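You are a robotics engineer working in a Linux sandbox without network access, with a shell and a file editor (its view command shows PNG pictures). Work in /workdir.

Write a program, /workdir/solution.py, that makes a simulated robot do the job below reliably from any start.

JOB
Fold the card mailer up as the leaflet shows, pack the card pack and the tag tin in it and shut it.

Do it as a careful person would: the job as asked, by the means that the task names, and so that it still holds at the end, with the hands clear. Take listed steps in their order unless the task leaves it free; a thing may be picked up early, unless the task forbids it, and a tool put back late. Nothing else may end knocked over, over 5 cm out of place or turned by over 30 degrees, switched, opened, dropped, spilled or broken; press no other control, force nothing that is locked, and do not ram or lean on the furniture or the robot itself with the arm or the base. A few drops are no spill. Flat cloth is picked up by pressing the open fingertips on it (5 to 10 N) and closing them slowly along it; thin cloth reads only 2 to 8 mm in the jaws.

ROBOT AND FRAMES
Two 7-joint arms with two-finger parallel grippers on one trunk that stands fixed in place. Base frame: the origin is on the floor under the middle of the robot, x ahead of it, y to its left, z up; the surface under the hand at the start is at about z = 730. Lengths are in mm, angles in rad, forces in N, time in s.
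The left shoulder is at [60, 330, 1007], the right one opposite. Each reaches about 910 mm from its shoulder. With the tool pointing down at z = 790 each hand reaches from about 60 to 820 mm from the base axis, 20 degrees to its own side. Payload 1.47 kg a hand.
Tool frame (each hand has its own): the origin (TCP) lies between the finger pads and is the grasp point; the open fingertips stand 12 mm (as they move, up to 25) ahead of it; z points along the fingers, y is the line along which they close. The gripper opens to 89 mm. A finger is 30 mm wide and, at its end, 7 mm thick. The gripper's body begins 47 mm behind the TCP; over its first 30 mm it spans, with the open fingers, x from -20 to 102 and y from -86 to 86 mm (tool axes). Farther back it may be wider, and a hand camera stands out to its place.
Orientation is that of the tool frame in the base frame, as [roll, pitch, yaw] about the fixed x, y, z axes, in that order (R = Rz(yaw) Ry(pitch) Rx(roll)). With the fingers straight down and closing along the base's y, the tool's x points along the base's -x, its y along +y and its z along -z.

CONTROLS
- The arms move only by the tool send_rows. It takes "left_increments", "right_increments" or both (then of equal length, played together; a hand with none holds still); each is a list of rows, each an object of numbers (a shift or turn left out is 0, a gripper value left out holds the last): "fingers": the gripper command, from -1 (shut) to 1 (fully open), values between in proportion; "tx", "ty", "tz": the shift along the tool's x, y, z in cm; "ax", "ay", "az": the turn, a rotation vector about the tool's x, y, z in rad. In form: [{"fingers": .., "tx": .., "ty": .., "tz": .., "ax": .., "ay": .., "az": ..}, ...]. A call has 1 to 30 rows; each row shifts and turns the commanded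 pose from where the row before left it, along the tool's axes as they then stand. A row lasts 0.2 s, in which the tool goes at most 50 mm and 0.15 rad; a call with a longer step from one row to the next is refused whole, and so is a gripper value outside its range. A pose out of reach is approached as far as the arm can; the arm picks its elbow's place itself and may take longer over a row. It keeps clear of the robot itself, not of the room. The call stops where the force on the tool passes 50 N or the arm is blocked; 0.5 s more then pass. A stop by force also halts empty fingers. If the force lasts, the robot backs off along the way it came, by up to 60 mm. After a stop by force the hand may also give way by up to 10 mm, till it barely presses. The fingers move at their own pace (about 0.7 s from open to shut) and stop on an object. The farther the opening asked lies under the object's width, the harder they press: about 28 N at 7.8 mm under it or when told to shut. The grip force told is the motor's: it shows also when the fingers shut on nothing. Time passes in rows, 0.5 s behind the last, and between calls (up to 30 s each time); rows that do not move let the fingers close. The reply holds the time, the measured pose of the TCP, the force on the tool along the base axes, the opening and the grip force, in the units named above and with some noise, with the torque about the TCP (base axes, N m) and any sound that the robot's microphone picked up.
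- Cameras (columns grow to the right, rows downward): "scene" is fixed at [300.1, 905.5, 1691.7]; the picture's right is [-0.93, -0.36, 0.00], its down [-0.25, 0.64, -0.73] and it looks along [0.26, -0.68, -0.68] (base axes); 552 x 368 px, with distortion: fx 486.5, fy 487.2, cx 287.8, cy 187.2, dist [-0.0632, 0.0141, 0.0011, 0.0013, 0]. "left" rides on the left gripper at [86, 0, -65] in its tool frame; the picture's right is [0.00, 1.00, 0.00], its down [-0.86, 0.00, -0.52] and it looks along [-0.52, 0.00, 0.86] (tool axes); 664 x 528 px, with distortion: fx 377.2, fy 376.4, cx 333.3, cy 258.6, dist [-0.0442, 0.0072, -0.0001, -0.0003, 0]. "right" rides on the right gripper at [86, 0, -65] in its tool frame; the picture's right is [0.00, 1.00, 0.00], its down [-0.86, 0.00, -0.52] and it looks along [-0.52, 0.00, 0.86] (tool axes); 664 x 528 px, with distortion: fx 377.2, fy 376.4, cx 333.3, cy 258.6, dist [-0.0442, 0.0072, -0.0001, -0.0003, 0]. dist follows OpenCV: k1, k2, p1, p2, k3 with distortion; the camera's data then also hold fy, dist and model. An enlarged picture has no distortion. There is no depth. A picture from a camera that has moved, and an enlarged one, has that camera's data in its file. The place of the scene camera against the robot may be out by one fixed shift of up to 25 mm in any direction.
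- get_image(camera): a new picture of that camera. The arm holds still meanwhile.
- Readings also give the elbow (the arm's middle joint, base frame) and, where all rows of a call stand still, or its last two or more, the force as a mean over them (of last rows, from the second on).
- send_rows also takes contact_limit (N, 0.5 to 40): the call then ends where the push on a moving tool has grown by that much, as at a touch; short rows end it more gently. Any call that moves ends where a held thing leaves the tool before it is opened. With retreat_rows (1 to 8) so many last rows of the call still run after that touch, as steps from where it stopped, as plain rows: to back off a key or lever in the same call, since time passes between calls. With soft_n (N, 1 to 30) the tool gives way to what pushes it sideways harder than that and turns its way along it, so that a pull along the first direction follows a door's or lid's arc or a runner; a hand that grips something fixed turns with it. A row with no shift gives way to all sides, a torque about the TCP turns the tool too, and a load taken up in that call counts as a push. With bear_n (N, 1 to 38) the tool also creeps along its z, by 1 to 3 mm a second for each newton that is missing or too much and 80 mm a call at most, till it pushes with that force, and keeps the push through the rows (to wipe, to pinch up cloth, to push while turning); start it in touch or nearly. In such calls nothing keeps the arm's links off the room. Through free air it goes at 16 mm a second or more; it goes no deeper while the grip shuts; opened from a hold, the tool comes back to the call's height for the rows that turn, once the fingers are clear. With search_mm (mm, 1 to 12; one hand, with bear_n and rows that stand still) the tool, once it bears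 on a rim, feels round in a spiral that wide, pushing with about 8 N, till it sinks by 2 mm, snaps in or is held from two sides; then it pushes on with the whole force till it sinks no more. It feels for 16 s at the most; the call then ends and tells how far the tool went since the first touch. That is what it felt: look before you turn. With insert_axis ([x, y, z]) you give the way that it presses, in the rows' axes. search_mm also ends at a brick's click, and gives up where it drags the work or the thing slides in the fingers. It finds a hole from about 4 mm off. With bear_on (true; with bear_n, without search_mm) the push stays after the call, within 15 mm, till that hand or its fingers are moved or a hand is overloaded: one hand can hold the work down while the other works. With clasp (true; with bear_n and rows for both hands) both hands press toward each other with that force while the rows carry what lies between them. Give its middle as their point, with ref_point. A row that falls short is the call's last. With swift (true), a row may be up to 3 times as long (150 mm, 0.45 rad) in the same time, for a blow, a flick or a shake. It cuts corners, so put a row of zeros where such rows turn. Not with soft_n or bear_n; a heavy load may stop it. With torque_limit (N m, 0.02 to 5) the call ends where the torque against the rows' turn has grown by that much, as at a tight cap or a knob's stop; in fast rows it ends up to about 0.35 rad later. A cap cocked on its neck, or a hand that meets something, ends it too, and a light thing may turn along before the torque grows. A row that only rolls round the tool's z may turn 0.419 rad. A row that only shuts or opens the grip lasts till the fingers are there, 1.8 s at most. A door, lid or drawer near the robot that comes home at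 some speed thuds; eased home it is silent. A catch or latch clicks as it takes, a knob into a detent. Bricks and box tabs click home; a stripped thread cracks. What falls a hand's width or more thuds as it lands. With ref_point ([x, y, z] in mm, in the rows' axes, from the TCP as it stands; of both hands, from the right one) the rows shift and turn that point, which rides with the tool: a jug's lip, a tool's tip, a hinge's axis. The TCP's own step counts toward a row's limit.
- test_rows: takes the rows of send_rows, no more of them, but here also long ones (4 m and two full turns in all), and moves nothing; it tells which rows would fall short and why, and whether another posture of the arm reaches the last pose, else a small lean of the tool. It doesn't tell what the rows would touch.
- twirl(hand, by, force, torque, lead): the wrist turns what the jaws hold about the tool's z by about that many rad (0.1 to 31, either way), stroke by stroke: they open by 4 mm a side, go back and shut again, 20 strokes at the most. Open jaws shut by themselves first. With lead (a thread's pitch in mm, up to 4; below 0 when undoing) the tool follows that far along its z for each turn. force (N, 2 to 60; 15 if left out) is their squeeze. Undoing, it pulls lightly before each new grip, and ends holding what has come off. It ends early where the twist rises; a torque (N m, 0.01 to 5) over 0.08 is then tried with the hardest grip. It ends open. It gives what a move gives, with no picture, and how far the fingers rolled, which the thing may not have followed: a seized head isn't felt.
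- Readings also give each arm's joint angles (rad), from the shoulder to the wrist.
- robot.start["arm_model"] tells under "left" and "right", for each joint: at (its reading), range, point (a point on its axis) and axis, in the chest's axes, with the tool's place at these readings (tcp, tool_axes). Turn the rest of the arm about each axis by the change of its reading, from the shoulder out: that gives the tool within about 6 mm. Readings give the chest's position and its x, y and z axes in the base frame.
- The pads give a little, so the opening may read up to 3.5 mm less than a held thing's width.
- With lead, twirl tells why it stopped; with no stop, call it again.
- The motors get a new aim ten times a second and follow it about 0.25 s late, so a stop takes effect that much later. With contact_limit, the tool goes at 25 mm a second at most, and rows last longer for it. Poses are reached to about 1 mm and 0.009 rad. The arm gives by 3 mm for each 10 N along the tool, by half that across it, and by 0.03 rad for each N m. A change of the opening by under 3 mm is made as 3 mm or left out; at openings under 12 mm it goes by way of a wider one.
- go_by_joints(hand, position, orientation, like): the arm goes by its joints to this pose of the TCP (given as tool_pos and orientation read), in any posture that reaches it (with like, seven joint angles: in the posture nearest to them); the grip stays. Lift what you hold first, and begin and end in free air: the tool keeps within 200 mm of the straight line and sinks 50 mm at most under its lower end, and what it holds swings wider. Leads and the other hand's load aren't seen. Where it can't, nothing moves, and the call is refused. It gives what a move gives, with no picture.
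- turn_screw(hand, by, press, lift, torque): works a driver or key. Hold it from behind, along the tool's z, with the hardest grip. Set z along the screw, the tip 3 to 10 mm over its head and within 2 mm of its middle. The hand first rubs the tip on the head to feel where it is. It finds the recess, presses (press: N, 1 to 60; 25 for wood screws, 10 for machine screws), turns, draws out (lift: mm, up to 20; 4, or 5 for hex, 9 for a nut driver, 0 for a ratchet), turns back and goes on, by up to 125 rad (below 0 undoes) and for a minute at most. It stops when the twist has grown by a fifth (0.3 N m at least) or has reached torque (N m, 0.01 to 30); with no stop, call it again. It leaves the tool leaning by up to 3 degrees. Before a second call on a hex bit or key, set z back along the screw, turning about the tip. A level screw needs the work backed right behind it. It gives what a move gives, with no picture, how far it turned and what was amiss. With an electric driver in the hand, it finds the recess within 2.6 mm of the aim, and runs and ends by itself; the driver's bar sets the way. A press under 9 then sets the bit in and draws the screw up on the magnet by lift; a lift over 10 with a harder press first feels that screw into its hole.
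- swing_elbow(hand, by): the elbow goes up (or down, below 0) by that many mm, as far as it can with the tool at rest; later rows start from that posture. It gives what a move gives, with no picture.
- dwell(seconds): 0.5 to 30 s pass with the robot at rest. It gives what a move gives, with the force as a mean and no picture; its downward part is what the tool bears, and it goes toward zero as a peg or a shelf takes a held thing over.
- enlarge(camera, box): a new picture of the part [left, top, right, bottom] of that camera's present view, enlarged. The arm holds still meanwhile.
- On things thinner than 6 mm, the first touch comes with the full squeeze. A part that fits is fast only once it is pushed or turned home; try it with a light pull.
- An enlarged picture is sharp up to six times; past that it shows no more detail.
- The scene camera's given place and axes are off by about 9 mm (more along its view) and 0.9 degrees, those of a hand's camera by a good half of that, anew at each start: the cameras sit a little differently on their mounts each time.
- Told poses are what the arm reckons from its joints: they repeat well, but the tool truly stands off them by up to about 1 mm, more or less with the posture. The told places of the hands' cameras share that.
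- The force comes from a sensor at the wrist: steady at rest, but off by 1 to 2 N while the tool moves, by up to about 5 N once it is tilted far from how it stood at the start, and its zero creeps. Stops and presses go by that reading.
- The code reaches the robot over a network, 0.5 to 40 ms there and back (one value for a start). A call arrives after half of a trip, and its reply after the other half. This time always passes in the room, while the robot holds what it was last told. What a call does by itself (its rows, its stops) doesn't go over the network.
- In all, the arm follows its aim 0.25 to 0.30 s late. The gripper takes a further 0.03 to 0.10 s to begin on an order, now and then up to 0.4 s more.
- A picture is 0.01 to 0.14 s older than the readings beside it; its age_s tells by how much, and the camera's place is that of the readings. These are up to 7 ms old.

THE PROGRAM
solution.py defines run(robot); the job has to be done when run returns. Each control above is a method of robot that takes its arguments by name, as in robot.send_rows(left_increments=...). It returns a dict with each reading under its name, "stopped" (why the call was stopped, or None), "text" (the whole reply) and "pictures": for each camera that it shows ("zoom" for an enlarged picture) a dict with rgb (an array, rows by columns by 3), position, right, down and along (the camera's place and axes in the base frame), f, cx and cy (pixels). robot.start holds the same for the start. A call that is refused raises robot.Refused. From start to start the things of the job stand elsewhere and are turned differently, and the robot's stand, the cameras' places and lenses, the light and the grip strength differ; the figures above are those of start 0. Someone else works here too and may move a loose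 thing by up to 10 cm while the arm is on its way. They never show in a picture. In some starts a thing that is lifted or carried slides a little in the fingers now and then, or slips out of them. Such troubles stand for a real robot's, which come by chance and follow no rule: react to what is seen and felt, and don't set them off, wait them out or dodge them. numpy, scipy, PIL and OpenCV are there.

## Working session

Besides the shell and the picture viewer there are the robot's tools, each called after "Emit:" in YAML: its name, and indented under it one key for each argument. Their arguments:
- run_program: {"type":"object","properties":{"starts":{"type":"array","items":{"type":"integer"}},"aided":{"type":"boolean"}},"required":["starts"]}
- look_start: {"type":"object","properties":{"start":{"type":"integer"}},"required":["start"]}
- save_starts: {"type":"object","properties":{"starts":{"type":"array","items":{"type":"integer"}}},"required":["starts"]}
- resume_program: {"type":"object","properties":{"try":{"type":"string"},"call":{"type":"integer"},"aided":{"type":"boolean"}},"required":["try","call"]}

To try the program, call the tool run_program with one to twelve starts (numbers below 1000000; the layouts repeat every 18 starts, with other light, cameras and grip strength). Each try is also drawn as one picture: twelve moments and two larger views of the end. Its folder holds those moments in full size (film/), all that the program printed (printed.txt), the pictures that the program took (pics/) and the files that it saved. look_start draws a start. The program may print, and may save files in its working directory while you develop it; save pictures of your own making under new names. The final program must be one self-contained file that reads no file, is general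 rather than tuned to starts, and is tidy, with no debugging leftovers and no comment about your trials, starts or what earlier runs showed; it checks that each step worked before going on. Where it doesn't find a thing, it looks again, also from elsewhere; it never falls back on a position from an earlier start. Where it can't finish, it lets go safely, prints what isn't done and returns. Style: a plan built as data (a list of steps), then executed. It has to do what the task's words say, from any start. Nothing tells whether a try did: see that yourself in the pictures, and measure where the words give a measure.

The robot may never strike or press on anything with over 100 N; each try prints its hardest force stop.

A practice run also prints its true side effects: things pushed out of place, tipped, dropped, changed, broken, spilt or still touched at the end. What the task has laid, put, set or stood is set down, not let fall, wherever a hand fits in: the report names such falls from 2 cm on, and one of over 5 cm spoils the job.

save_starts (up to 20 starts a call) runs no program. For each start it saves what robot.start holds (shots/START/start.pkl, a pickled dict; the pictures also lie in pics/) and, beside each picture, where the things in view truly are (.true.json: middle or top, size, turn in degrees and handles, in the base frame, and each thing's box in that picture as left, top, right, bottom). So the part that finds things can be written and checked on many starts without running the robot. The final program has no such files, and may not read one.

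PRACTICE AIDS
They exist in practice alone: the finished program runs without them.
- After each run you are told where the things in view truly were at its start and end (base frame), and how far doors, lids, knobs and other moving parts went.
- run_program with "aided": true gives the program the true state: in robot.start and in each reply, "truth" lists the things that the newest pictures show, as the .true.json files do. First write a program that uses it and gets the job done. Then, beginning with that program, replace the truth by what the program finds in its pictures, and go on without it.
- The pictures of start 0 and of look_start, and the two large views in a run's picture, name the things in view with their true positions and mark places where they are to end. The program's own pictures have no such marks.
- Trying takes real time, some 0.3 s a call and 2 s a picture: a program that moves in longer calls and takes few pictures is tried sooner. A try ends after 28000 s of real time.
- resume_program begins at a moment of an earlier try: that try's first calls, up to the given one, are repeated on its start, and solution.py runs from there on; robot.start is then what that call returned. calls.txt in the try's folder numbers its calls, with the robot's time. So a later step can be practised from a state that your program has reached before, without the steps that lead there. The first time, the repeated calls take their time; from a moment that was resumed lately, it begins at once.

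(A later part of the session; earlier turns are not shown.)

```bash
cd /workdir; cat dev/core.py
```

```text
from types import SimpleNamespace

import cv2
import numpy as np
from scipy.optimize import least_squares
from scipy.spatial.transform import Rotation

HANDS = ("left", "right")
SIDE = {"right": 1, "left": -1}
TABLE_Z = 730.0
OPEN = 88.9                      # widest opening of the jaws
CARD = 2.8                       # thickness of the card
X, Y, Z = np.eye(3)


class Unfinished(Exception):
    """The job cannot go on; the text says what is not done."""


def vec(*a):
    return np.array(a, float)


def unit(v):
    v = np.asarray(v, float)
    return v / np.linalg.norm(v)


def cos(deg):
    return np.cos(np.radians(deg))


def sin(deg):
    return np.sin(np.radians(deg))


def turn(axis, deg):
    return Rotation.from_rotvec(unit(axis) * np.radians(deg)).as_matrix()


def wrap(deg):
    return (deg + 180.0) % 360.0 - 180.0


def sweep(a, b, step):
    """Values from a to b, both included, at most step apart."""
    return np.linspace(a, b, int(np.ceil(abs(b - a) / step)) + 1)


def tool_axes(fingers, camera):
    """Orientation with the fingers along one direction and the camera toward another."""
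    z = unit(fingers)
    x = unit(np.asarray(camera, float) - z * (z @ camera))
    return np.column_stack([x, np.cross(z, x), z])


def tip_ahead(opening):
    """How far the fingertips stand ahead of the TCP at this opening."""
    return np.sqrt(55.0 ** 2 - (opening / 2 - 9.0) ** 2) - 29.9


class Frame:
    """A place on the table. For the mailer: x to its right, y toward its lid."""

    def __init__(self, x, y, yaw):
        self.origin, self.yaw, self.axes = vec(x, y, TABLE_Z), yaw, turn(Z, yaw)

    def world(self, p):
        return self.origin + np.asarray(p, float) @ self.axes.T

    def local(self, p):
        return (np.asarray(p, float) - self.origin) @ self.axes

    def pose(self, point, fingers, camera, opening=0.0, offset=(0, 0, 0)):
        """Hand pose that puts the fingertips' middle, moved by offset (tool axes), at point."""
        axes = self.axes @ tool_axes(fingers, camera)
        return self.world(point) - axes @ (vec(*offset) + Z * tip_ahead(opening)), axes, opening

    def pad_pose(self, point, fingers, camera, opening, side, depth=0.0):
        """Hand pose that puts the pad lying toward side at point, depth behind its tip."""
        sign = np.sign(tool_axes(fingers, camera)[:, 1] @ side)
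        return self.pose(point, fingers, camera, opening, (0, sign * (opening / 2 + 0.5), -depth))

    def push_pose(self, point, fingers, camera, toward, centred=False):
        """Hand pose whose shut fingertips touch, at point, a face that lies toward a direction.

        With centred it is their middle, not the touching corner, that stands over the point."""
        n = unit(toward) @ tool_axes(fingers, camera)
        corner = vec(12 * np.clip(n[0] * 8, -1, 1), 4.5 * np.clip(n[1] * 8, -1, 1), -3) + 3 * n
        return self.pose(point, fingers, camera, 0.0, n * (corner @ n) if centred else corner)


def shifted(pose, by):
    return (pose[0] + by,) + tuple(pose[1:])


def backed(pose, mm):
    """The same pose, drawn back along the fingers."""
    return shifted(pose, -mm * pose[1][:, 2])


class Kinematics:
    """One arm's joint model, to choose a posture that stays far from its limits."""

    def __init__(self, model, chest):
        self.at, self.range = np.array(model["at"]), np.array(model["range"])
        self.points = np.array(model["point"]) + chest
        self.axes = np.array([unit(a) for a in model["axis"]])
        self.tcp = np.array(model["tcp"]) + chest
        self.tool = Rotation.from_matrix(np.array(model["tool_axes"]).T).as_matrix()

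    def forward(self, q):
        rot, shift, points, axes = np.eye(3), np.zeros(3), [], []
        turns = Rotation.from_rotvec(self.axes * (q - self.at)[:, None]).as_matrix()
        for point, axis, joint in zip(self.points, self.axes, turns):
            points.append(rot @ point + shift)
            axes.append(rot @ axis)
            shift, rot = shift + rot @ (point - joint @ point), rot @ joint
        return rot @ self.tcp + shift, rot @ self.tool, np.array(points), np.array(axes)

    def solve(self, position, axes, q):
        for _ in range(60):
            p, rot, points, joint_axes = self.forward(q)
            miss = np.r_[(position - p) / 300, Rotation.from_matrix(axes @ rot.T).as_rotvec()]
            if np.linalg.norm(miss) < 5e-4:
                return (q + np.pi) % (2 * np.pi) - np.pi
            jac = np.vstack([np.cross(joint_axes, p - points).T / 300, joint_axes.T])
            step = jac.T @ np.linalg.solve(jac @ jac.T + 1e-3 * np.eye(6), miss)
            q = q + step * min(1.0, 0.3 / np.abs(step).max())
        return None

    def posture(self, position, axes):
        """Joint angles for a pose with the elbow up, or None."""
        def cost(q):
            room = np.minimum(q - self.range[:, 0], self.range[:, 1] - q).min()
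            return q[2] ** 2 + 0.3 * q[4] ** 2 + 20 * max(0.0, 0.35 - room)
        seeds = [vec(a, 0, 0, 1.8, 0, 1.3, b) for a in (-0.3, 0.3, 0.9) for b in (-2, 0, 2)]
        found = [q for q in (self.solve(position, axes, q) for q in seeds) if q is not None]
        return min(found, key=cost, default=None)


class Arms:
    """Moves the hands through poses (position, axes, opening) given in the base frame."""

    def __init__(self, robot):
        self.robot, self.reply = robot, robot.start
        chest = np.array(robot.start["chest position"])
        self.model = {h: Kinematics(robot.start["arm_model"][h], chest) for h in HANDS}
        self.aim = {h: self.measured(h) for h in HANDS}

    def call(self, control, **arguments):
        reply = getattr(self.robot, control)(**arguments)
        if "left_tool_pos" in reply:
            self.reply = reply
        return reply

    def measured(self, hand):
        axes = Rotation.from_euler("xyz", self.reply[hand + "_orientation"]).as_matrix()
        return np.array(self.reply[hand + "_tool_pos"], float), axes, self.opening(hand)

    def opening(self, hand):
        return self.reply[hand + "_opening"]

    def force(self, hand):
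        return np.array(self.reply[hand + "_ft_force"], float)

    def resync(self, hand):
        self.aim[hand] = self.measured(hand)[:2] + (self.aim[hand][2],)

    def _split(self, ways, step, angle):
        """Cuts the hands' ways into an equal number of short steps."""
        now, steps = {h: self.aim[h] for h in ways}, {h: [] for h in ways}
        for k in range(max(len(way) for way in ways.values())):
            to = {h: way[min(k, len(way) - 1)] for h, way in ways.items()}
            spin = {h: Rotation.from_matrix(now[h][1].T @ to[h][1]).as_rotvec() for h in ways}
            count = max(max(np.linalg.norm(to[h][0] - now[h][0]) / step, np.linalg.norm(spin[h]) / angle,
                            abs(to[h][2] - now[h][2]) / 22 * (np.linalg.norm(to[h][0] - now[h][0]) > 0), 1) for h in ways)
            count = int(np.ceil(count - 1e-6))
            for h in ways:
                for t in np.arange(1, count + 1) / count:
                    steps[h].append((now[h][0] + t * (to[h][0] - now[h][0]),
                                     now[h][1] @ Rotation.from_rotvec(t * spin[h]).as_matrix(),
                                     now[h][2] + t * (to[h][2] - now[h][2])))
            now = to
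        return steps

    def _rows(self, hand, steps):
        rows, last = [], self.aim[hand]
        for pose in steps:
            shift = last[1].T @ (pose[0] - last[0]) / 10
            spin = Rotation.from_matrix(last[1].T @ pose[1]).as_rotvec()
            values = [*shift, *spin, np.clip(2 * pose[2] / OPEN - 1, -1, 1)]
            rows.append(dict(zip(("tx", "ty", "tz", "ax", "ay", "az", "fingers"), map(float, values))))
            last = pose
        self.aim[hand] = last
        return rows

    def move(self, ways, step=45.0, angle=0.145, **options):
        """Plays {hand: [poses]} together. Returns why it ended early, or None."""
        steps = self._split(ways, step, angle)
        while any(steps.values()):
            rows = {h + "_increments": self._rows(h, steps[h][:30]) for h in ways}
            reply = self.call("send_rows", **rows, **options)
            why = reply["stopped"]
            short = [h for h in ways if h + " hand out of reach" in reply["text"]]
            for hand in (ways if why else short):
                self.resync(hand)
            if why and "held thing left" in why:
                done = int(why.split("row ")[1].split()[0])
                steps = self._split({h: steps[h][done - 1:] for h in ways}, 45.0, 0.145)
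            elif why or short:
                return why or "out of reach"
            else:
                steps = {h: steps[h][30:] for h in ways}
        return None

    def go(self, hand, *poses, **options):
        why = self.move({hand: poses}, **options)
        if why and "contact_limit" not in options:
            raise Unfinished(f"the {hand} hand was stopped ({why})")
        return why

    def grip(self, hand, opening):
        self.go(hand, self.aim[hand][:2] + (opening,))

    def jump(self, hand, pose):
        """Goes by the joints to a pose in free air, arriving in a good posture."""
        joints = self.model[hand].posture(pose[0], pose[1])
        if joints is None:
            raise Unfinished(f"the {hand} hand cannot reach {np.round(pose[0])}")
        angles = Rotation.from_matrix(pose[1]).as_euler("xyz")
        reply = self.call("go_by_joints", hand=hand, position=pose[0].tolist(),
                          orientation=angles.tolist(), like=joints.tolist())
        self.resync(hand)
        if reply["stopped"]:
            raise Unfinished(f"the {hand} hand was stopped ({reply['stopped']})")

    def press(self, hand, pose, newtons):
        """Sets the fingertips down at pose and presses straight down with about this force."""
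        self.go(hand, shifted(pose, 12 * Z))
        wanted = self.force(hand) + newtons * Z
        self.go(hand, shifted(pose, -0.15 * newtons * Z), step=6)
        for _ in range(6):
            excess = self.force(hand) - wanted
            if np.linalg.norm(excess) < 0.1 * newtons:
                return
            self.go(hand, shifted(self.aim[hand], np.clip(excess / (5, 5, 3.3), -4, 4)), step=4)

    def bear_down(self, hand, pose, newtons):
        """The same, and the push stays whatever stops the other hand."""
        self.press(hand, pose, newtons)
        self.move({hand: [self.aim[hand]] * 3}, bear_n=-newtons * pose[1][2, 2], bear_on=True)
```

```bash
cd /workdir; cat dev/eyes.py
```

```text
def mailer_panels():
    """The blank: name -> (parent, point on its crease, way out from it, cut edge as a chain of corners)."""
    panels = {"base": (None, (0, 0), (0, 1), [(-103.2, -61.5), (103.2, -61.5), (103.2, 61.5), (-103.2, 61.5)]),
              "front": ("base", (0, -61.5), (0, -1), [(-100, -61.5), (-100, -124.5), (100, -124.5), (100, -61.5)]),
              "back": ("base", (0, 61.5), (0, 1), [(100, 61.5), (100, 124.6), (-100, 124.6), (-100, 61.5)]),
              "lid": ("back", (0, 124.6), (0, 1), [(92.5, 124.6), (92.5, 244.5), (-92.5, 244.5), (-92.5, 124.6)]),
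              "tuck": ("lid", (0, 244.5), (0, 1), [(87.5, 244.5), (87.5, 283), (83, 295), (70, 301),
                                                   (-70, 301), (-83, 295), (-87.5, 283), (-87.5, 244.5)])}
    ear = [(100, 64.5), (157, 66), (157, 106.5), (132.5, 120.8), (100, 123)]
    wing = [(92.5, 126), (106, 130), (122, 143.5), (135.5, 160), (146, 178), (146, 219), (92.5, 237)]
    for side, s in SIDE.items():
        def mirrored(corners, t=1):
            return [(s * x, t * y) for x, y in corners][::s * t]
        for name, parent, crease, corners in (
                ("front ear", "front", 100, mirrored(ear, -1)), ("back ear", "back", 100, mirrored(ear)),
                ("wing", "lid", 92.5, mirrored(wing)),
                ("outer", "base", 103.2, mirrored([(103.2, -63), (166.2, -63), (166.2, 63), (103.2, 63)])),
                ("top", side + " outer", 166.2, mirrored([(166.2, -60), (172.6, -60), (172.6, 60), (166.2, 60)])),
                ("inner", side + " top", 172.6, mirrored([(172.6, -59), (234.7, -56), (234.7, 56), (172.6, 59)]))):
            panels[f"{side} {name}"] = (parent, (s * crease, 0), (s, 0), corners)
    return panels


PANELS = mailer_panels()
NAMES = list(PANELS)
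SWING = {"front": (0, 100, 2), "back": (0, 100, 1), "lid": (-10, 96, 1.5), "tuck": (-10, 110, 3), "ear": (-40, 120, 3),
         "wing": (-10, 120, 3), "outer": (0, 92, 2), "top": (0, 100, 10), "inner": (0, 105, 3)}


def edge_points(spacing=7.0):
    """Points round every panel: its number, place, outward direction and whether the edge is cut or a crease."""
    outlines = {n: np.float32(PANELS[n][3]) for n in NAMES}
    found = []
    for k, (name, corners) in enumerate(outlines.items()):
        for a, b in zip(corners, np.roll(corners, -1, axis=0)):
            length = np.linalg.norm(b - a)
            out = vec(b[1] - a[1], a[0] - b[0]) / length
            count = int(length / spacing)
            for t in (np.arange(count) + 0.5) / max(count, 1):
                p = a + t * (b - a)
                joined = [n for n, o in outlines.items() if cv2.pointPolygonTest(o, tuple(map(float, p + 0.6 * out)), False) > 0]
                notch, tab = p[1] < -120 and abs(p[0]) < 14, abs(p[0]) > 234 and 20 < abs(p[1]) < 45
                if joined in ([], [PANELS[name][0]]) and not (notch or tab):
                    found.append((k, (*p, 0), (*out, 0), not joined))
    return [np.array(column) for column in zip(*found)]


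EDGE_PANEL, EDGE_POINT, EDGE_OUT, EDGE_CUT = edge_points()


def fold(box, folds):
    """Rotation and shift of every panel in the base frame, for fold angles by panel name."""
    placed = {None: (box.axes, box.origin + Z * CARD / 2)}
    for name, (parent, crease, out, _) in PANELS.items():
        (rot, shift), crease = placed[parent], vec(*crease, 0)
        c, s = cos(folds.get(name, 0.0)), sin(folds.get(name, 0.0))
        out = vec(*out, 0)
        bend = np.eye(3) + np.outer(out * (c - 1) + Z * s, out) + np.outer(Z * (c - 1) - out * s, Z)
        placed[name] = (rot @ bend, shift + rot @ (crease - bend @ crease))
    return np.array([placed[n][0] for n in NAMES]), np.array([placed[n][1] for n in NAMES])


def card_along(eye, points, rots, shifts, own=-1):
    """Where the rays from eye through points first meet card, as a share of the way to each point."""
    first = np.full(len(points), np.inf)
    for k, (name, rot, shift) in enumerate(zip(NAMES, rots, shifts)):
        start, rays = (eye - shift) @ rot, (points - eye) @ rot
        share = -start[2] / np.where(np.abs(rays[:, 2]) < 1e-9, 1e-9, rays[:, 2])
        hit = start[:2] + share[:, None] * rays[:, :2]
        corners = np.array(PANELS[name][3], float)
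        sides, to = np.roll(corners, -1, axis=0) - corners, hit[:, None] - corners
        inside = (sides[:, 0] * to[..., 1] - sides[:, 1] * to[..., 0] > 0).all(axis=1)
        first = np.where(inside & (share > 0) & (own != k), np.minimum(first, share), first)
    return first


class View:
    """A picture from a hand's camera. A mount error is a shift (mm) and a turn (degrees) in the camera's axes."""

    def __init__(self, hand, picture, mount=np.zeros(6)):
        self.hand, self.picture, self.rgb = hand, picture, picture["rgb"].astype(np.float32)
        self.told = np.column_stack([picture["right"], picture["down"], picture["along"]])
        self.remount(mount)
        grey = self.rgb[..., 1:].mean(axis=2)
        dark = (grey < 0.3 * np.percentile(grey, 85)).astype(np.uint8)
        hidden = cv2.dilate(cv2.morphologyEx(dark, cv2.MORPH_OPEN, np.ones((9, 9))), np.ones((9, 9)))
        self.shade = np.where(hidden, np.nan, np.log(cv2.GaussianBlur(grey, (0, 0), 0.7) + 8))
        self.smooth = cv2.GaussianBlur(self.shade, (0, 0), 0.9)

    def remount(self, mount):
        self.eye = self.picture["position"] + self.told @ mount[:3]
        self.axes = self.told @ Rotation.from_rotvec(np.radians(mount[3:])).as_matrix()

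    def project(self, points):
        seen, c = (points - self.eye) @ self.axes, self.picture
        x, y = np.moveaxis(np.clip(seen[..., :2] / np.maximum(seen[..., 2:], 1.0), -1.5, 1.5), -1, 0)
        k1, k2, p1, p2, k3 = c.get("dist", (0,) * 5)
        r = x * x + y * y
        grow = 1 + r * (k1 + r * (k2 + r * k3))
        return np.stack([c["cx"] + c["f"] * (x * grow + 2 * p1 * x * y + p2 * (r + 2 * x * x)),
                         c["cy"] + c.get("fy", c["f"]) * (y * grow + p1 * (r + 2 * y * y) + 2 * p2 * x * y)], axis=-1)

    def sample(self, pixels, image=None):
        """Values of the picture at these pixels; NaN outside it and on the fingers."""
        image = self.shade if image is None else image
        flat = pixels.reshape(len(pixels), -1, 2).astype(np.float32)
        values = cv2.remap(image, flat, None, cv2.INTER_LINEAR, borderValue=(np.nan,) * 3)
        return values.reshape(pixels.shape[:-1] + image.shape[2:])

    def plan(self, xs, ys, z, image=None):
        """The picture as seen on a level plane: rows along xs, columns along ys."""
        return self.sample(self.project(np.stack(np.broadcast_arrays(xs[:, None], ys, z), axis=-1)), image)


class Outline:
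    """The edges of the mailer that a view should show, and where it does show them."""

    def __init__(self, view, box, folds, table_edge):
        rots, shifts = fold(box, folds)
        rot = rots[EDGE_PANEL]
        point = np.einsum("nij,nj->ni", rot, EDGE_POINT) + shifts[EDGE_PANEL]
        out, face, ray = np.einsum("nij,nj->ni", rot, EDGE_OUT), rot[:, :, 2], point - view.eye
        away = np.cross(np.cross(face, out), ray)
        away *= (np.sign((away * out).sum(axis=1)) / np.linalg.norm(away, axis=1))[:, None]
        rim = np.sign((away * face).sum(axis=1))[:, None] * CARD / 2
        point = point + rim * face
        beyond = point + 3 * away
        ground = view.eye + (beyond - view.eye) * ((TABLE_Z - view.eye[2]) / (beyond[:, 2] - view.eye[2]))[:, None]
        rays = np.vstack([point + mm * away for mm in (3, 0.3, 0, -3)])
        met = card_along(view.eye, rays, rots, shifts, np.tile(EDGE_PANEL, 4)).reshape(4, -1)
        behind, before = met[:2].min(axis=0), met[2:].min(axis=0)
        keep = np.isinf(behind) & (ground[:, 0] > table_edge + 4) & (before > 0.97)
        inner = np.isfinite(behind) & (behind > 1.03) & (before > 0.97) & EDGE_CUT
        self.view, self.panel, self.local = view, EDGE_PANEL[keep], (EDGE_POINT + rim * Z)[keep]
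        self.point, self.away = point[keep], away[keep]
        self.inner = (point - rim * face)[inner] + np.arange(-4, 4.1, 1.0)[:, None, None] * away[inner]

    def support(self):
        """How well the picture bears out these edges: card against the table, and cut edges against card."""
        view, score = self.view, 0.0
        if len(self.point):
            outside, inside = view.sample(view.project(np.stack([self.point + 3 * self.away, self.point - 3 * self.away])))
            score += np.nansum(np.clip(outside - inside, -0.05, 0.16) - 0.08)
        if self.inner.size:
            across = view.sample(view.project(self.inner), view.smooth)
            score += np.nansum(np.clip(np.abs(across[1:] - across[:-1]).sum(axis=0), 0, 0.5) - 0.25) * 0.32
        return score

    def contrast(self, boxes, box, gap):
        """How much lighter the picture is outside the outline than inside, with the mailer at each of boxes."""
        pair = box.local(np.stack([self.point + gap * self.away, self.point - gap * self.away]))[:, ::2]
        turns, origins = np.array([b.axes for b in boxes]), np.array([b.origin for b in boxes])
        shade = self.view.sample(self.view.project(pair[None] @ turns.transpose(0, 2, 1)[:, None] + origins[:, None, None]))
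        return np.nansum(np.clip(shade[:, 0] - shade[:, 1], -0.15, 0.15), axis=1)

    def match(self, reach):
        """Looks across each edge point, up to reach mm either way, for the step from card to table."""
        view = self.view
        middle = view.project(self.point)
        across = view.project(self.point + self.away) - middle
        scale = np.linalg.norm(across, axis=1)
        across /= scale[:, None]
        limit = np.clip(reach * scale, 2, 30)
        steps = np.arange(-32, 32.1, 0.5)
        line = middle[:, None] + steps[:, None] * across[:, None]
        profile = np.mean([view.sample(line + k * across[:, None, ::-1] * (1, -1)) for k in (-2, -1, 0, 1, 2)], axis=0)
        rise = np.nan_to_num(profile[:, 4:] - profile[:, :-4])
        steps = steps[2:-2]
        best = np.argmax(np.minimum(rise, 0.08 + 0.5 * rise) * np.clip(1 - 0.4 * (steps / limit[:, None]) ** 2, 0, 1)
                         * (np.abs(steps) <= limit[:, None]), axis=1)
        near = np.clip(best[:, None] + np.arange(-3, 4), 0, len(steps) - 1)
        weight = np.maximum(np.take_along_axis(rise, near, axis=1), 1e-3) ** 3
        self.shown = np.isfinite(profile[:, 58:71]).all(axis=1)
        self.found = self.shown & (weight.max(axis=1) > 0.05 ** 3)
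        self.target = middle + across * ((weight * steps[near]).sum(axis=1) / weight.sum(axis=1))[:, None]
        self.across, self.scale = across, scale

    def misses(self, rots, shifts):
        """By how many mm the model's edges lie off those in the picture."""
        points = np.einsum("nij,nj->ni", rots[self.panel], self.local) + shifts[self.panel]
        return ((self.view.project(points) - self.target) * self.across).sum(axis=1) / self.scale


def best_place(views, box, folds, table_edge, reach, spin, step):
    """Tries places and turns round box; returns the one whose outline stands out best."""
    outlines = [o for o in (Outline(v, box, folds, table_edge) for v in views) if len(o.point)]
    shifts = sweep(-reach, reach, step)
    best = (-np.inf, box)
    for yaw in box.yaw + sweep(-spin, spin, step / 2.5):
        axes = turn(Z, yaw)
        boxes = [SimpleNamespace(origin=box.origin + (dx, dy, 0), axes=axes) for dx in shifts for dy in shifts]
        score = sum((o.contrast(boxes, box, 0.8 * step) for o in outlines), np.zeros(len(boxes)))
        if score.max() > best[0]:
            best = (score.max(), Frame(*boxes[score.argmax()].origin[:2], wrap(yaw)))
    return best[1]


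def best_fold(views, box, folds, table_edge, name, angles):
    """The angle of one crease that the views bear out best."""
    score = [sum(Outline(v, box, {**folds, name: a}, table_edge).support() for v in views) for a in angles]
    return angles[np.argmax(np.convolve(np.pad(score, 1, "edge"), (1, 2, 1), "valid"))]


def fit_mailer(views, box, folds, loose, table_edge, mounts=None, reaches=(8, 5, 3, 2)):
    """Fits the mailer's place and its loose folds to the views; given mounts, those of the cameras too.

    Returns the place, the folds, and for each point of the outline its panel and whether it is seen there."""
    hands = HANDS if mounts else ()
    first = guess = np.concatenate([[*box.origin[:2], box.yaw], [folds[n] for n in loose], np.zeros(6 * len(hands))])
    spread = np.concatenate([[30, 30, 30], [5] * len(loose), [5, 5, 5, 0.6, 0.6, 0.6] * len(hands)])

    def state(values):
        for hand, mount in zip(hands, values[3 + len(loose):].reshape(-1, 6)):
            mounts[hand] = mount
        for view in views if mounts else ():
            view.remount(mounts[view.hand])
        return Frame(*values[:3]), {**folds, **dict(zip(loose, values[3:]))}

    def misses(values):
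        panels = fold(*state(values))
        off = np.concatenate([[]] + [o.misses(*panels)[o.found] for o in outlines]) / (reach / 3)
        return np.concatenate([np.sign(off) * np.sqrt(np.log1p(off ** 2)) * reach / 3, (values - first) / spread])

    for reach in reaches:
        outlines = [o for o in (Outline(v, *state(guess), table_edge) for v in views) if len(o.point)]
        for outline in outlines:
            outline.match(reach)
        guess = least_squares(misses, guess, xtol=1e-4, ftol=1e-4).x
    box, folds = state(guess)
    seen = [(NAMES[k], hit) for o in outlines
            for k, hit in zip(o.panel[o.shown], (o.found & (np.abs(o.misses(*fold(box, folds))) < 1.5))[o.shown])]
    return box, folds, seen


def share(seen, panels=NAMES, least=60):
    """The share of these panels' outline that was seen where it should be."""
    hits = [hit for name, hit in seen if name in panels]
    return sum(hits) / max(len(hits), least)


def find_table_edge(views):
    """Where the table's front edge lies along x: the step from the dark floor up to the light top."""
    xs, ys = np.arange(170.0, 520, 0.5), np.arange(-300.0, 400, 5)
    shade = np.hstack([v.plan(xs, ys, TABLE_Z) for v in views])
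    rise = np.nan_to_num(np.clip(shade[6:] - shade[:-6], 0, 0.8)).sum(axis=1)
    top = rise.argmax()
    near = slice(max(top - 8, 0), top + 9)
    return np.average(xs[3:-3][near], weights=rise[near] ** 2)


def locate(views, box, folds, loose, changed, table_edge):
    """Finds the mailer near box, else farther off; the changed folds may stand anyhow, the loose ones near as given."""
    for reach, spin, step in ((16, 5, 4), (130, 35, 10)):
        place, angles = best_place(views, box, folds, table_edge, reach, spin, step), dict(folds)
        place = best_place(views, place, folds, table_edge, step, step / 2.5, 3)
        for name in changed:
            angles[name] = best_fold(views, place, angles, table_edge, name, sweep(*SWING[name.split()[-1]]))
        place, angles, seen = fit_mailer(views, place, angles, loose, table_edge)
        if share(seen) > 0.6:
            break
    return place, angles, seen


def rectangle(length, width):
    corners = vec((1, 1), (-1, 1), (-1, -1), (1, -1), (1, 1)) * (length / 2, width / 2)
    return np.vstack([np.linspace(a, b, int(np.linalg.norm(b - a) / 5), endpoint=False) for a, b in zip(corners, corners[1:])])


def circle(diameter):
    angles = np.arange(0, 360, 10)
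    return np.column_stack([cos(angles), sin(angles)]) * diameter / 2


THING_HEIGHT = 18.0
PACK = SimpleNamespace(name="card pack", width=54, outline=rectangle(94, 52), tint=(1, -1, 0), leaf_at=25,
                       spot=(-27, 4), swing=180, ahead=10, headings=(0, 180))
TIN = SimpleNamespace(name="tag tin", width=52, outline=circle(50), tint=(-0.6, 1, -0.4), leaf_at=4,
                      spot=(41, 0), swing=135, ahead=0, headings=range(0, 360, 30))


def find_thing(views, thing, top, near=(570, 0), reach=(340, 640)):
    """Finds the pack or the tin, its top at this height, by the leaf on its label and its rim. Returns a Frame or None."""
    xs, ys = (np.arange(-r, r, 1.0) + c for c, r in zip(near, reach))
    angles = np.arange(0, 360, 2)
    turns = np.array([turn(Z, a)[:2, :2] for a in angles])
    nudges = vec(*[(a, b) for a in range(-4, 5, 2) for b in range(-4, 5, 2)])
    rim = (thing.outline - (thing.leaf_at, 0)) @ turns.transpose(0, 2, 1)
    margin = (thing.outline * (1 + 14 / np.linalg.norm(thing.outline, axis=1))[:, None] - (thing.leaf_at, 0)) @ turns.transpose(0, 2, 1)
    best = (0.5, None)
    for view in views:
        tint = view.plan(xs, ys, top, np.log(view.rgb + 8) @ np.float32(thing.tint) + 0 * view.shade)
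        tint = np.nan_to_num(tint - np.nanmedian(tint)) if np.isfinite(tint).any() else np.zeros_like(tint)
        leaf = cv2.GaussianBlur(tint, (0, 0), 6) - cv2.GaussianBlur(tint, (0, 0), 16)
        edges = np.nan_to_num(np.hypot(*np.gradient(view.plan(xs, ys, top))))
        edges = cv2.GaussianBlur(np.minimum(edges / 0.04, 1), (0, 0), 1.2)
        for peak in np.argwhere((leaf > 0.13) & (leaf == cv2.dilate(leaf, np.ones((41, 41))))):
            def along(points):
                at = np.float32(peak + nudges[:, None, None] + points)[..., ::-1].reshape(-1, points.shape[1], 2)
                return cv2.remap(edges, at, None, cv2.INTER_LINEAR).mean(axis=1)
            score = along(rim) - 0.5 * along(margin)
            k, a = divmod(score.argmax(), len(angles))
            if DEBUG: DEBUG.append((round(float(score.max()), 2), round(float(leaf[tuple(peak)]), 2), peak + (xs[0], ys[0])))
            if score.max() > best[0]:
                best = (score.max(), Frame(*(peak + nudges[k] - thing.leaf_at * turns[a][:, 0] + (xs[0], ys[0])), angles[a]))
    return best[1]
DEBUG = []
```

```bash
cd /workdir; cat dev/steps0.py dev/steps1.py; cat dev/arm.py; cat dev/real.py
```

```text
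    def picture(self, hand):
        return View(hand, self.arms.call("get_image", camera=hand)["pictures"][hand], self.mounts[hand])

    def over_blank(self, hand):
        """A pose from which the hand's camera looks back over the flat blank."""
        x, y = self.box.origin[:2]
        return vec(x + 10, np.clip(y, -40, 80) - SIDE[hand] * 150, 1060), tool_axes(0.25 * X - Z, X), 0.0

    def survey(self):
        """Finds the blank and the table's edge, and learns how the cameras sit on the hands."""
        arms = self.arms
        for hand in sorted(HANDS, key=lambda h: abs(arms.aim[h][0][1])):
            arms.jump(hand, (vec(330, -SIDE[hand] * 170, 1100), tool_axes(-Z, -X), OPEN))
        views = [self.picture(h) for h in HANDS]
        self.box = best_place(views, Frame(500, 30, 0), {}, -np.inf, 220, 180, 16)
        for hand in HANDS:
            arms.jump(hand, self.over_blank(hand))
        views += [self.picture(h) for h in HANDS]
        self.box = best_place(views, self.box, {}, -np.inf, 24, 10, 6)
        self.box, shares = fit_mailer(views, self.box, {}, find_table_edge(views), self.mounts, True, (22, 14, 8, 5, 3, 2))
        self.edge = find_table_edge(views)
        return min(shares) > 0.6

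    def look_flat(self):
        self.arms.move({h: [self.over_blank(h)] for h in HANDS})
        views = [self.picture(h) for h in HANDS]
        self.box = best_place(views, self.box, {}, self.edge, 130, 35, 14)
        self.box = best_place(views, self.box, {}, self.edge, 18, 8, 6)
        self.box, shares = fit_mailer(views, self.box, {}, self.edge, self.mounts)
        return min(shares) > 0.6

    def drag(self, goal):
        """One stroke: both hands bear on the flat blank and slide it toward the goal. They slip by about a third."""
        arms, now = self.arms, self.box
        shift, spin = (goal.origin - now.origin) / 0.7, wrap(goal.yaw - now.yaw) / 0.7
        part = min(1.0, 150 / (np.linalg.norm(shift) + 2.6 * abs(spin)))
        way = [Frame(*(now.origin + t * shift)[:2], now.yaw + t * spin) for t in np.linspace(0, part, 7)]
        pairs = [((-135, 0), (135, 0)), ((-95, -40), (30, 170)), ((95, -40), (-30, 170)), ((0, -50), (0, 200))]
        pair = max(([vec(*p, CARD) for p in pair] for pair in pairs), key=lambda p: abs(way[3].axes[1] @ unit(p[1] - p[0])))
        spots = dict(zip(HANDS, sorted(pair, key=lambda p: -way[3].world(p)[1])))
        poses = {h: [(f.world(spots[h]) + Z * (tip_ahead(0) - 2), tool_axes(-Z, X), 0.0) for f in way] for h in HANDS}
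        arms.move({h: [shifted(poses[h][0], z * Z) for z in (70, 10)] for h in HANDS})
        arms.move({h: poses[h][:1] for h in HANDS}, step=4)
        arms.move({h: poses[h][:1] + poses[h] for h in HANDS}, step=14, bear_n=8)
        arms.move({h: [shifted(arms.aim[h], 40 * Z)] for h in HANDS})
        for hand in HANDS:
            arms.resync(hand)
        done = 0.7 * part
        self.box = Frame(*(now.origin + done * shift)[:2], now.yaw + done * spin)

    def bring_to_edge(self):
        for _ in range(14):
            x, y = self.box.origin[:2]
            goal = Frame(self.edge + 80, np.clip(y, 0, 50), -90)
            if abs(x - goal.origin[0]) < 5 and abs(y - goal.origin[1]) < 20 and abs(wrap(self.box.yaw + 90)) < 2:
                return True
            self.drag(goal)
            ok = self.look_flat(); self.note(f'drag {ok} {np.round(self.box.origin[:2])} {self.box.yaw:.1f}')
        return False

    def look_pose(self, hand):
        return self.box.pose((SIDE[hand] * 110, -120, 290), -Z, -Y, OPEN)

    def snap(self, tag, hands=HANDS):
        for h in hands:
            self.arms.jump(h, self.look_pose(h)); self.arms.grip(h, OPEN)
        for h in hands:
            self.pic(tag + h, h)


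HALF_X, HALF_Y, WALL, LID = 103.2, 61.5, 63.0, 120.0


def panel(out, deg):
    """Direction and inner normal of a panel that lay along out and is folded up by deg."""
    return out * cos(deg) + Z * sin(deg), Z * cos(deg) - out * sin(deg)


class Job:
    def __init__(self, robot):
        self.arms = Arms(robot); self.front_x=35; self.done=False
        self.mounts = {h: np.zeros(6) for h in HANDS}

    def by(self, pose, x=0.0, y=0.0, z=0.0):
        return shifted(pose, self.box.axes @ vec(x, y, z))

    def fingertip(self, x, y, lean=0.0):
        """The left hand's shut fingers on the flat card, leaning toward the robot by lean."""
        return self.box.push_pose((x, y, CARD), Y * sin(lean) - Z * cos(lean), X, -Z)

    def on_wing(self, deg):
        """The right hand's lower pad under the tip of the right wing, the lid raised by deg."""
        along, normal = panel(Y, deg)
        dip, pitch = np.interp(deg, (10, 70), (38, 8)), np.interp(deg, (15, 80), (0, 25))
        fingers = (-X * cos(pitch) - along * sin(pitch)) * cos(dip) - normal * sin(dip)
        opening = np.interp(deg, (10, 50), (OPEN, 26))
        point = vec(146, HALF_Y, 0) + 137 * along
        return self.box.pad_pose(point, fingers, X * sin(pitch) - along * cos(pitch), opening, -normal, 26)

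    def lift_back(self):
        arms, by = self.arms, self.by
        tip, hold, under = self.fingertip(-30, -114), self.fingertip(0, -40, 35), self.on_wing(10)
        arms.jump("left", by(tip, z=60))
        arms.jump("right", by(under, x=45, z=70))
        arms.move({"left": [by(tip, z=8)], "right": [by(under, x=45)]})
        arms.go("left", by(tip, z=-7), step=4); self.note('seesaw')
        arms.go("right", under, step=20); self.note('under')
        arms.go("left", by(tip, z=4), step=4)
        arms.go("left", by(tip, z=25), by(hold, z=25)); self.note('released')
        arms.press("left", hold, 32); self.note('held')
        arms.go("right", *[self.on_wing(a) for a in sweep(10, 132, 8)]); self.note('A1')
        arms.go("right", *[self.on_wing(a) for a in sweep(132, 60, 8)], by(self.on_wing(60), x=70)); self.note('A1 rel')

    def on_front(self, deg):
        """The right hand's outer pad behind the front wall, which is raised by deg."""
        along, normal = panel(-Y, deg)
        tilt = np.interp(deg, (0, 20, 50, 75, 110, 160), (27, 42, 44, 40, 22, 15))
        fingers = Y * sin(tilt) - Z * cos(tilt)
        face = vec(self.front_x, -HALF_Y, CARD / 2) - normal * CARD / 2
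        tip = face + WALL * along + 17 * fingers if deg + tilt < 90 else face + np.interp(deg, (70, 130), (50, 61)) * along
        return self.box.pad_pose(tip, fingers, -X, np.interp(deg, (0, 25), (60, 26)), -Y - Z), tip

    def lift_front(self):
        arms, by = self.arms, self.by
        hold, start = self.fingertip(-10, 16, -6), self.on_front(0)[0]
        arms.move({"left": [by(arms.aim["left"], z=25), by(hold, z=15)], "right": [arms.aim["right"], by(arms.aim["right"], 0, -80, 40)]})
        arms.press("left", hold, 32); self.note('held')
        arms.jump("right", by(start, 50, -25, 60)); self.note('jump')
        arms.go("right", by(start, 0, -20, 35), by(start, 0, -8, 0)); self.note('beside')
        arms.go("right", *[self.on_front(a)[0] for a in sweep(0, 75, 5)]); self.note('B1')
        arms.go("right", *[self.on_front(a)[0] for a in sweep(75, 50, 10)])
        along = panel(-Y, 48)[0]
        pinch = lambda box, opening: box.pose(vec(self.front_x, -HALF_Y, CARD / 2) + 40 * along, -along, -X, opening)
        arms.go("right", pinch(self.box, 14), pinch(self.box, 0), pinch(self.box, 0)); self.note('pinched')
        arms.go("left", by(arms.aim["left"], z=20), by(arms.aim["left"], -120, -20, 120))
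        self.box = Frame(max(420, self.edge + 76), self.box.origin[1], -90)
        arms.go("right", pinch(self.box, 0), step=20); self.note('slid')
        arms.go("right", pinch(self.box, 30), backed(pinch(self.box, 30), 50)); self.note('B1 rel')
ARM={'left': {'at': [1.22086, -0.57805, -0.73025, 2.2314, -0.37943, 1.37776, -2.48552], 'range': [[-3.05433, 3.05433], [-2.02458, 2.05949], [-3.05433, 3.05433], [-0.05236, 3.15905], [-3.05433, 3.05433], [-1.65806, 3.10669], [-3.05433, 3.05433]], 'point': [[60.0, 330.0, 0.0], [60.0, 330.0, 0.0], [5.1, 480.4, 245.4], [49.2, 461.6, 266.8], [344.5, 271.5, 271.4], [344.5, 271.5, 271.4], [404.6, 225.2, 174.4]], 'axis': [[0.0, 0.0, -1.0], [0.9394, 0.3428, 0.0], [0.1873, -0.5132, -0.8376], [0.5083, 0.7803, -0.3645], [-0.7787, 0.5972, 0.1926], [0.6084, 0.7936, -0.001], [0.0013, 0.0003, 1.0]], 'slides': [False, False, False, False, False, False, False], 'tcp': [404.5, 225.2, 24.6], 'tool_axes': [[-1.0, -0.0021, 0.0013], [-0.0021, 1.0, -0.0003], [-0.0013, -0.0003, -1.0]]}, 'right': {'at': [0.30351, 0.00716, 0.18937, 1.81148, -0.00314, 1.32156, -2.64714], 'range': [[-3.05433, 3.05433], [-2.02458, 2.05949], [-3.05433, 3.05433], [-0.05236, 3.15905], [-3.05433, 3.05433], [-1.65806, 3.10669], [-3.05433, 3.05433]], 'point': [[60.0, -330.0, 0.0], [60.0, -330.0, 0.0], [62.0, -329.4, 293.0], [108.3, -304.5, 292.6], [417.5, -138.4, 283.8], [417.5, -138.4, 283.8], [484.6, -102.5, 186.9]], 'axis': [[0.0, 0.0, 1.0], [-0.2988, 0.9543, 0.0], [0.0069, 0.0022, 1.0], [-0.4732, 0.881, 0.0014], [0.8539, 0.459, -0.2452], [-0.4739, 0.8806, -0.0017], [0.0021, -0.0008, -1.0]], 'slides': [False, False, False, False, False, False, False], 'tcp': [485.0, -102.6, 37.1], 'tool_axes': [[-1.0, 0.0008, -0.0021], [0.0008, 1.0, -0.0008], [0.0021, -0.0008, -1.0]]}}


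def dev_job(robot):
    import os
    robot.start.setdefault('arm_model', ARM); robot.start.setdefault('chest position', [0, 0, 1007])
    J = Job(robot); n = [0]; T = {}; call = J.arms.call
    def upd(r): T.update({t['name'].replace('card mailer ', ''): t for t in r.get('truth', [])})
    def counted(c, **a):
        r = call(c, **a); n[0] += 1; upd(r)
        if r['stopped'] and 'as much as' not in r['stopped']: print('STOP', r['stopped'][:120])
        for k in r:
            if 'sound' in k and r[k]: print('SOUND', str(r[k])[:100])
        if 'click' in r['text'] or 'thud' in r['text']: i = max(r['text'].find('click'), r['text'].find('thud')); print('HEARD', repr(r['text'][max(0, i - 40):i + 50]))
        return r
    J.arms.call = counted; upd(robot.start); J.T = T; J.mute = ()
    def true_box():
        m = T['card mailer']; return Frame(m['centre'][0], m['centre'][1], m['yaw'])
    def note(tag):
        if tag in J.mute: return
        if tag in ('jump', 'jumps'): return
        m = T['card mailer']; d = J.box.local(m['centre']); r = J.arms.reply
        a = {''.join(w[0] for w in k.split()): t['now'] for k, t in T.items() if 'now' in t}
        ch = ' '.join(f'{k}={v:.0f}' for k, v in sorted(a.items()) if abs(v - note.a.get(k, 0)) > 1.5)
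        note.a.update({k: v for k, v in a.items() if abs(v - note.a.get(k, 0)) > 1.5})
        fo = ' '.join(h[0] + ','.join(f'{v:.0f}' for v in J.box.axes.T @ J.arms.force(h)) for h in HANDS if np.linalg.norm(J.arms.force(h)) > 2.5)
        lim = ' '.join(f'{h[0]}J{i + 1}!' for h in HANDS for i, (q, g) in enumerate(zip(r[h + '_joint angles'], ARM[h]['range'])) if min(q - g[0], g[1] - q) < 0.2)
        print(f"{n[0]} {tag} d={d[0]:.0f},{d[1]:.0f},{wrap(m['yaw'] - J.box.yaw):.0f}" + (f" t{m['tilt']}" if m['tilt'] else ''), ch, fo, lim, *[f"{h[0]}w{r[h + '_opening']:.1f}" for h in HANDS if r[h + '_gripper_force'] > 8 and r[h + '_opening'] > 1])
    note.a = {}
    def look(): J.box = true_box()
    def pic(name, cam, box=None):
        import pickle
        r = counted('enlarge', camera=cam, box=[int(v) for v in box]) if box is not None else counted('get_image', camera=cam)
        p = r['pictures']['zoom' if box is not None else cam]
        cv2.imwrite(name + '.png', p['rgb'][:, :, ::-1])
        pickle.dump(({k: v for k, v in p.items() if k != 'rgb'}, {k: v for k, v in J.arms.reply.items() if k not in ('pictures', 'text', 'arm_model')}, dict(T)), open(name + '.pkl', 'wb'))
    J.note, J.true_box, J.pic = note, true_box, pic
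    J.tlook = look
    look()
    return J
```

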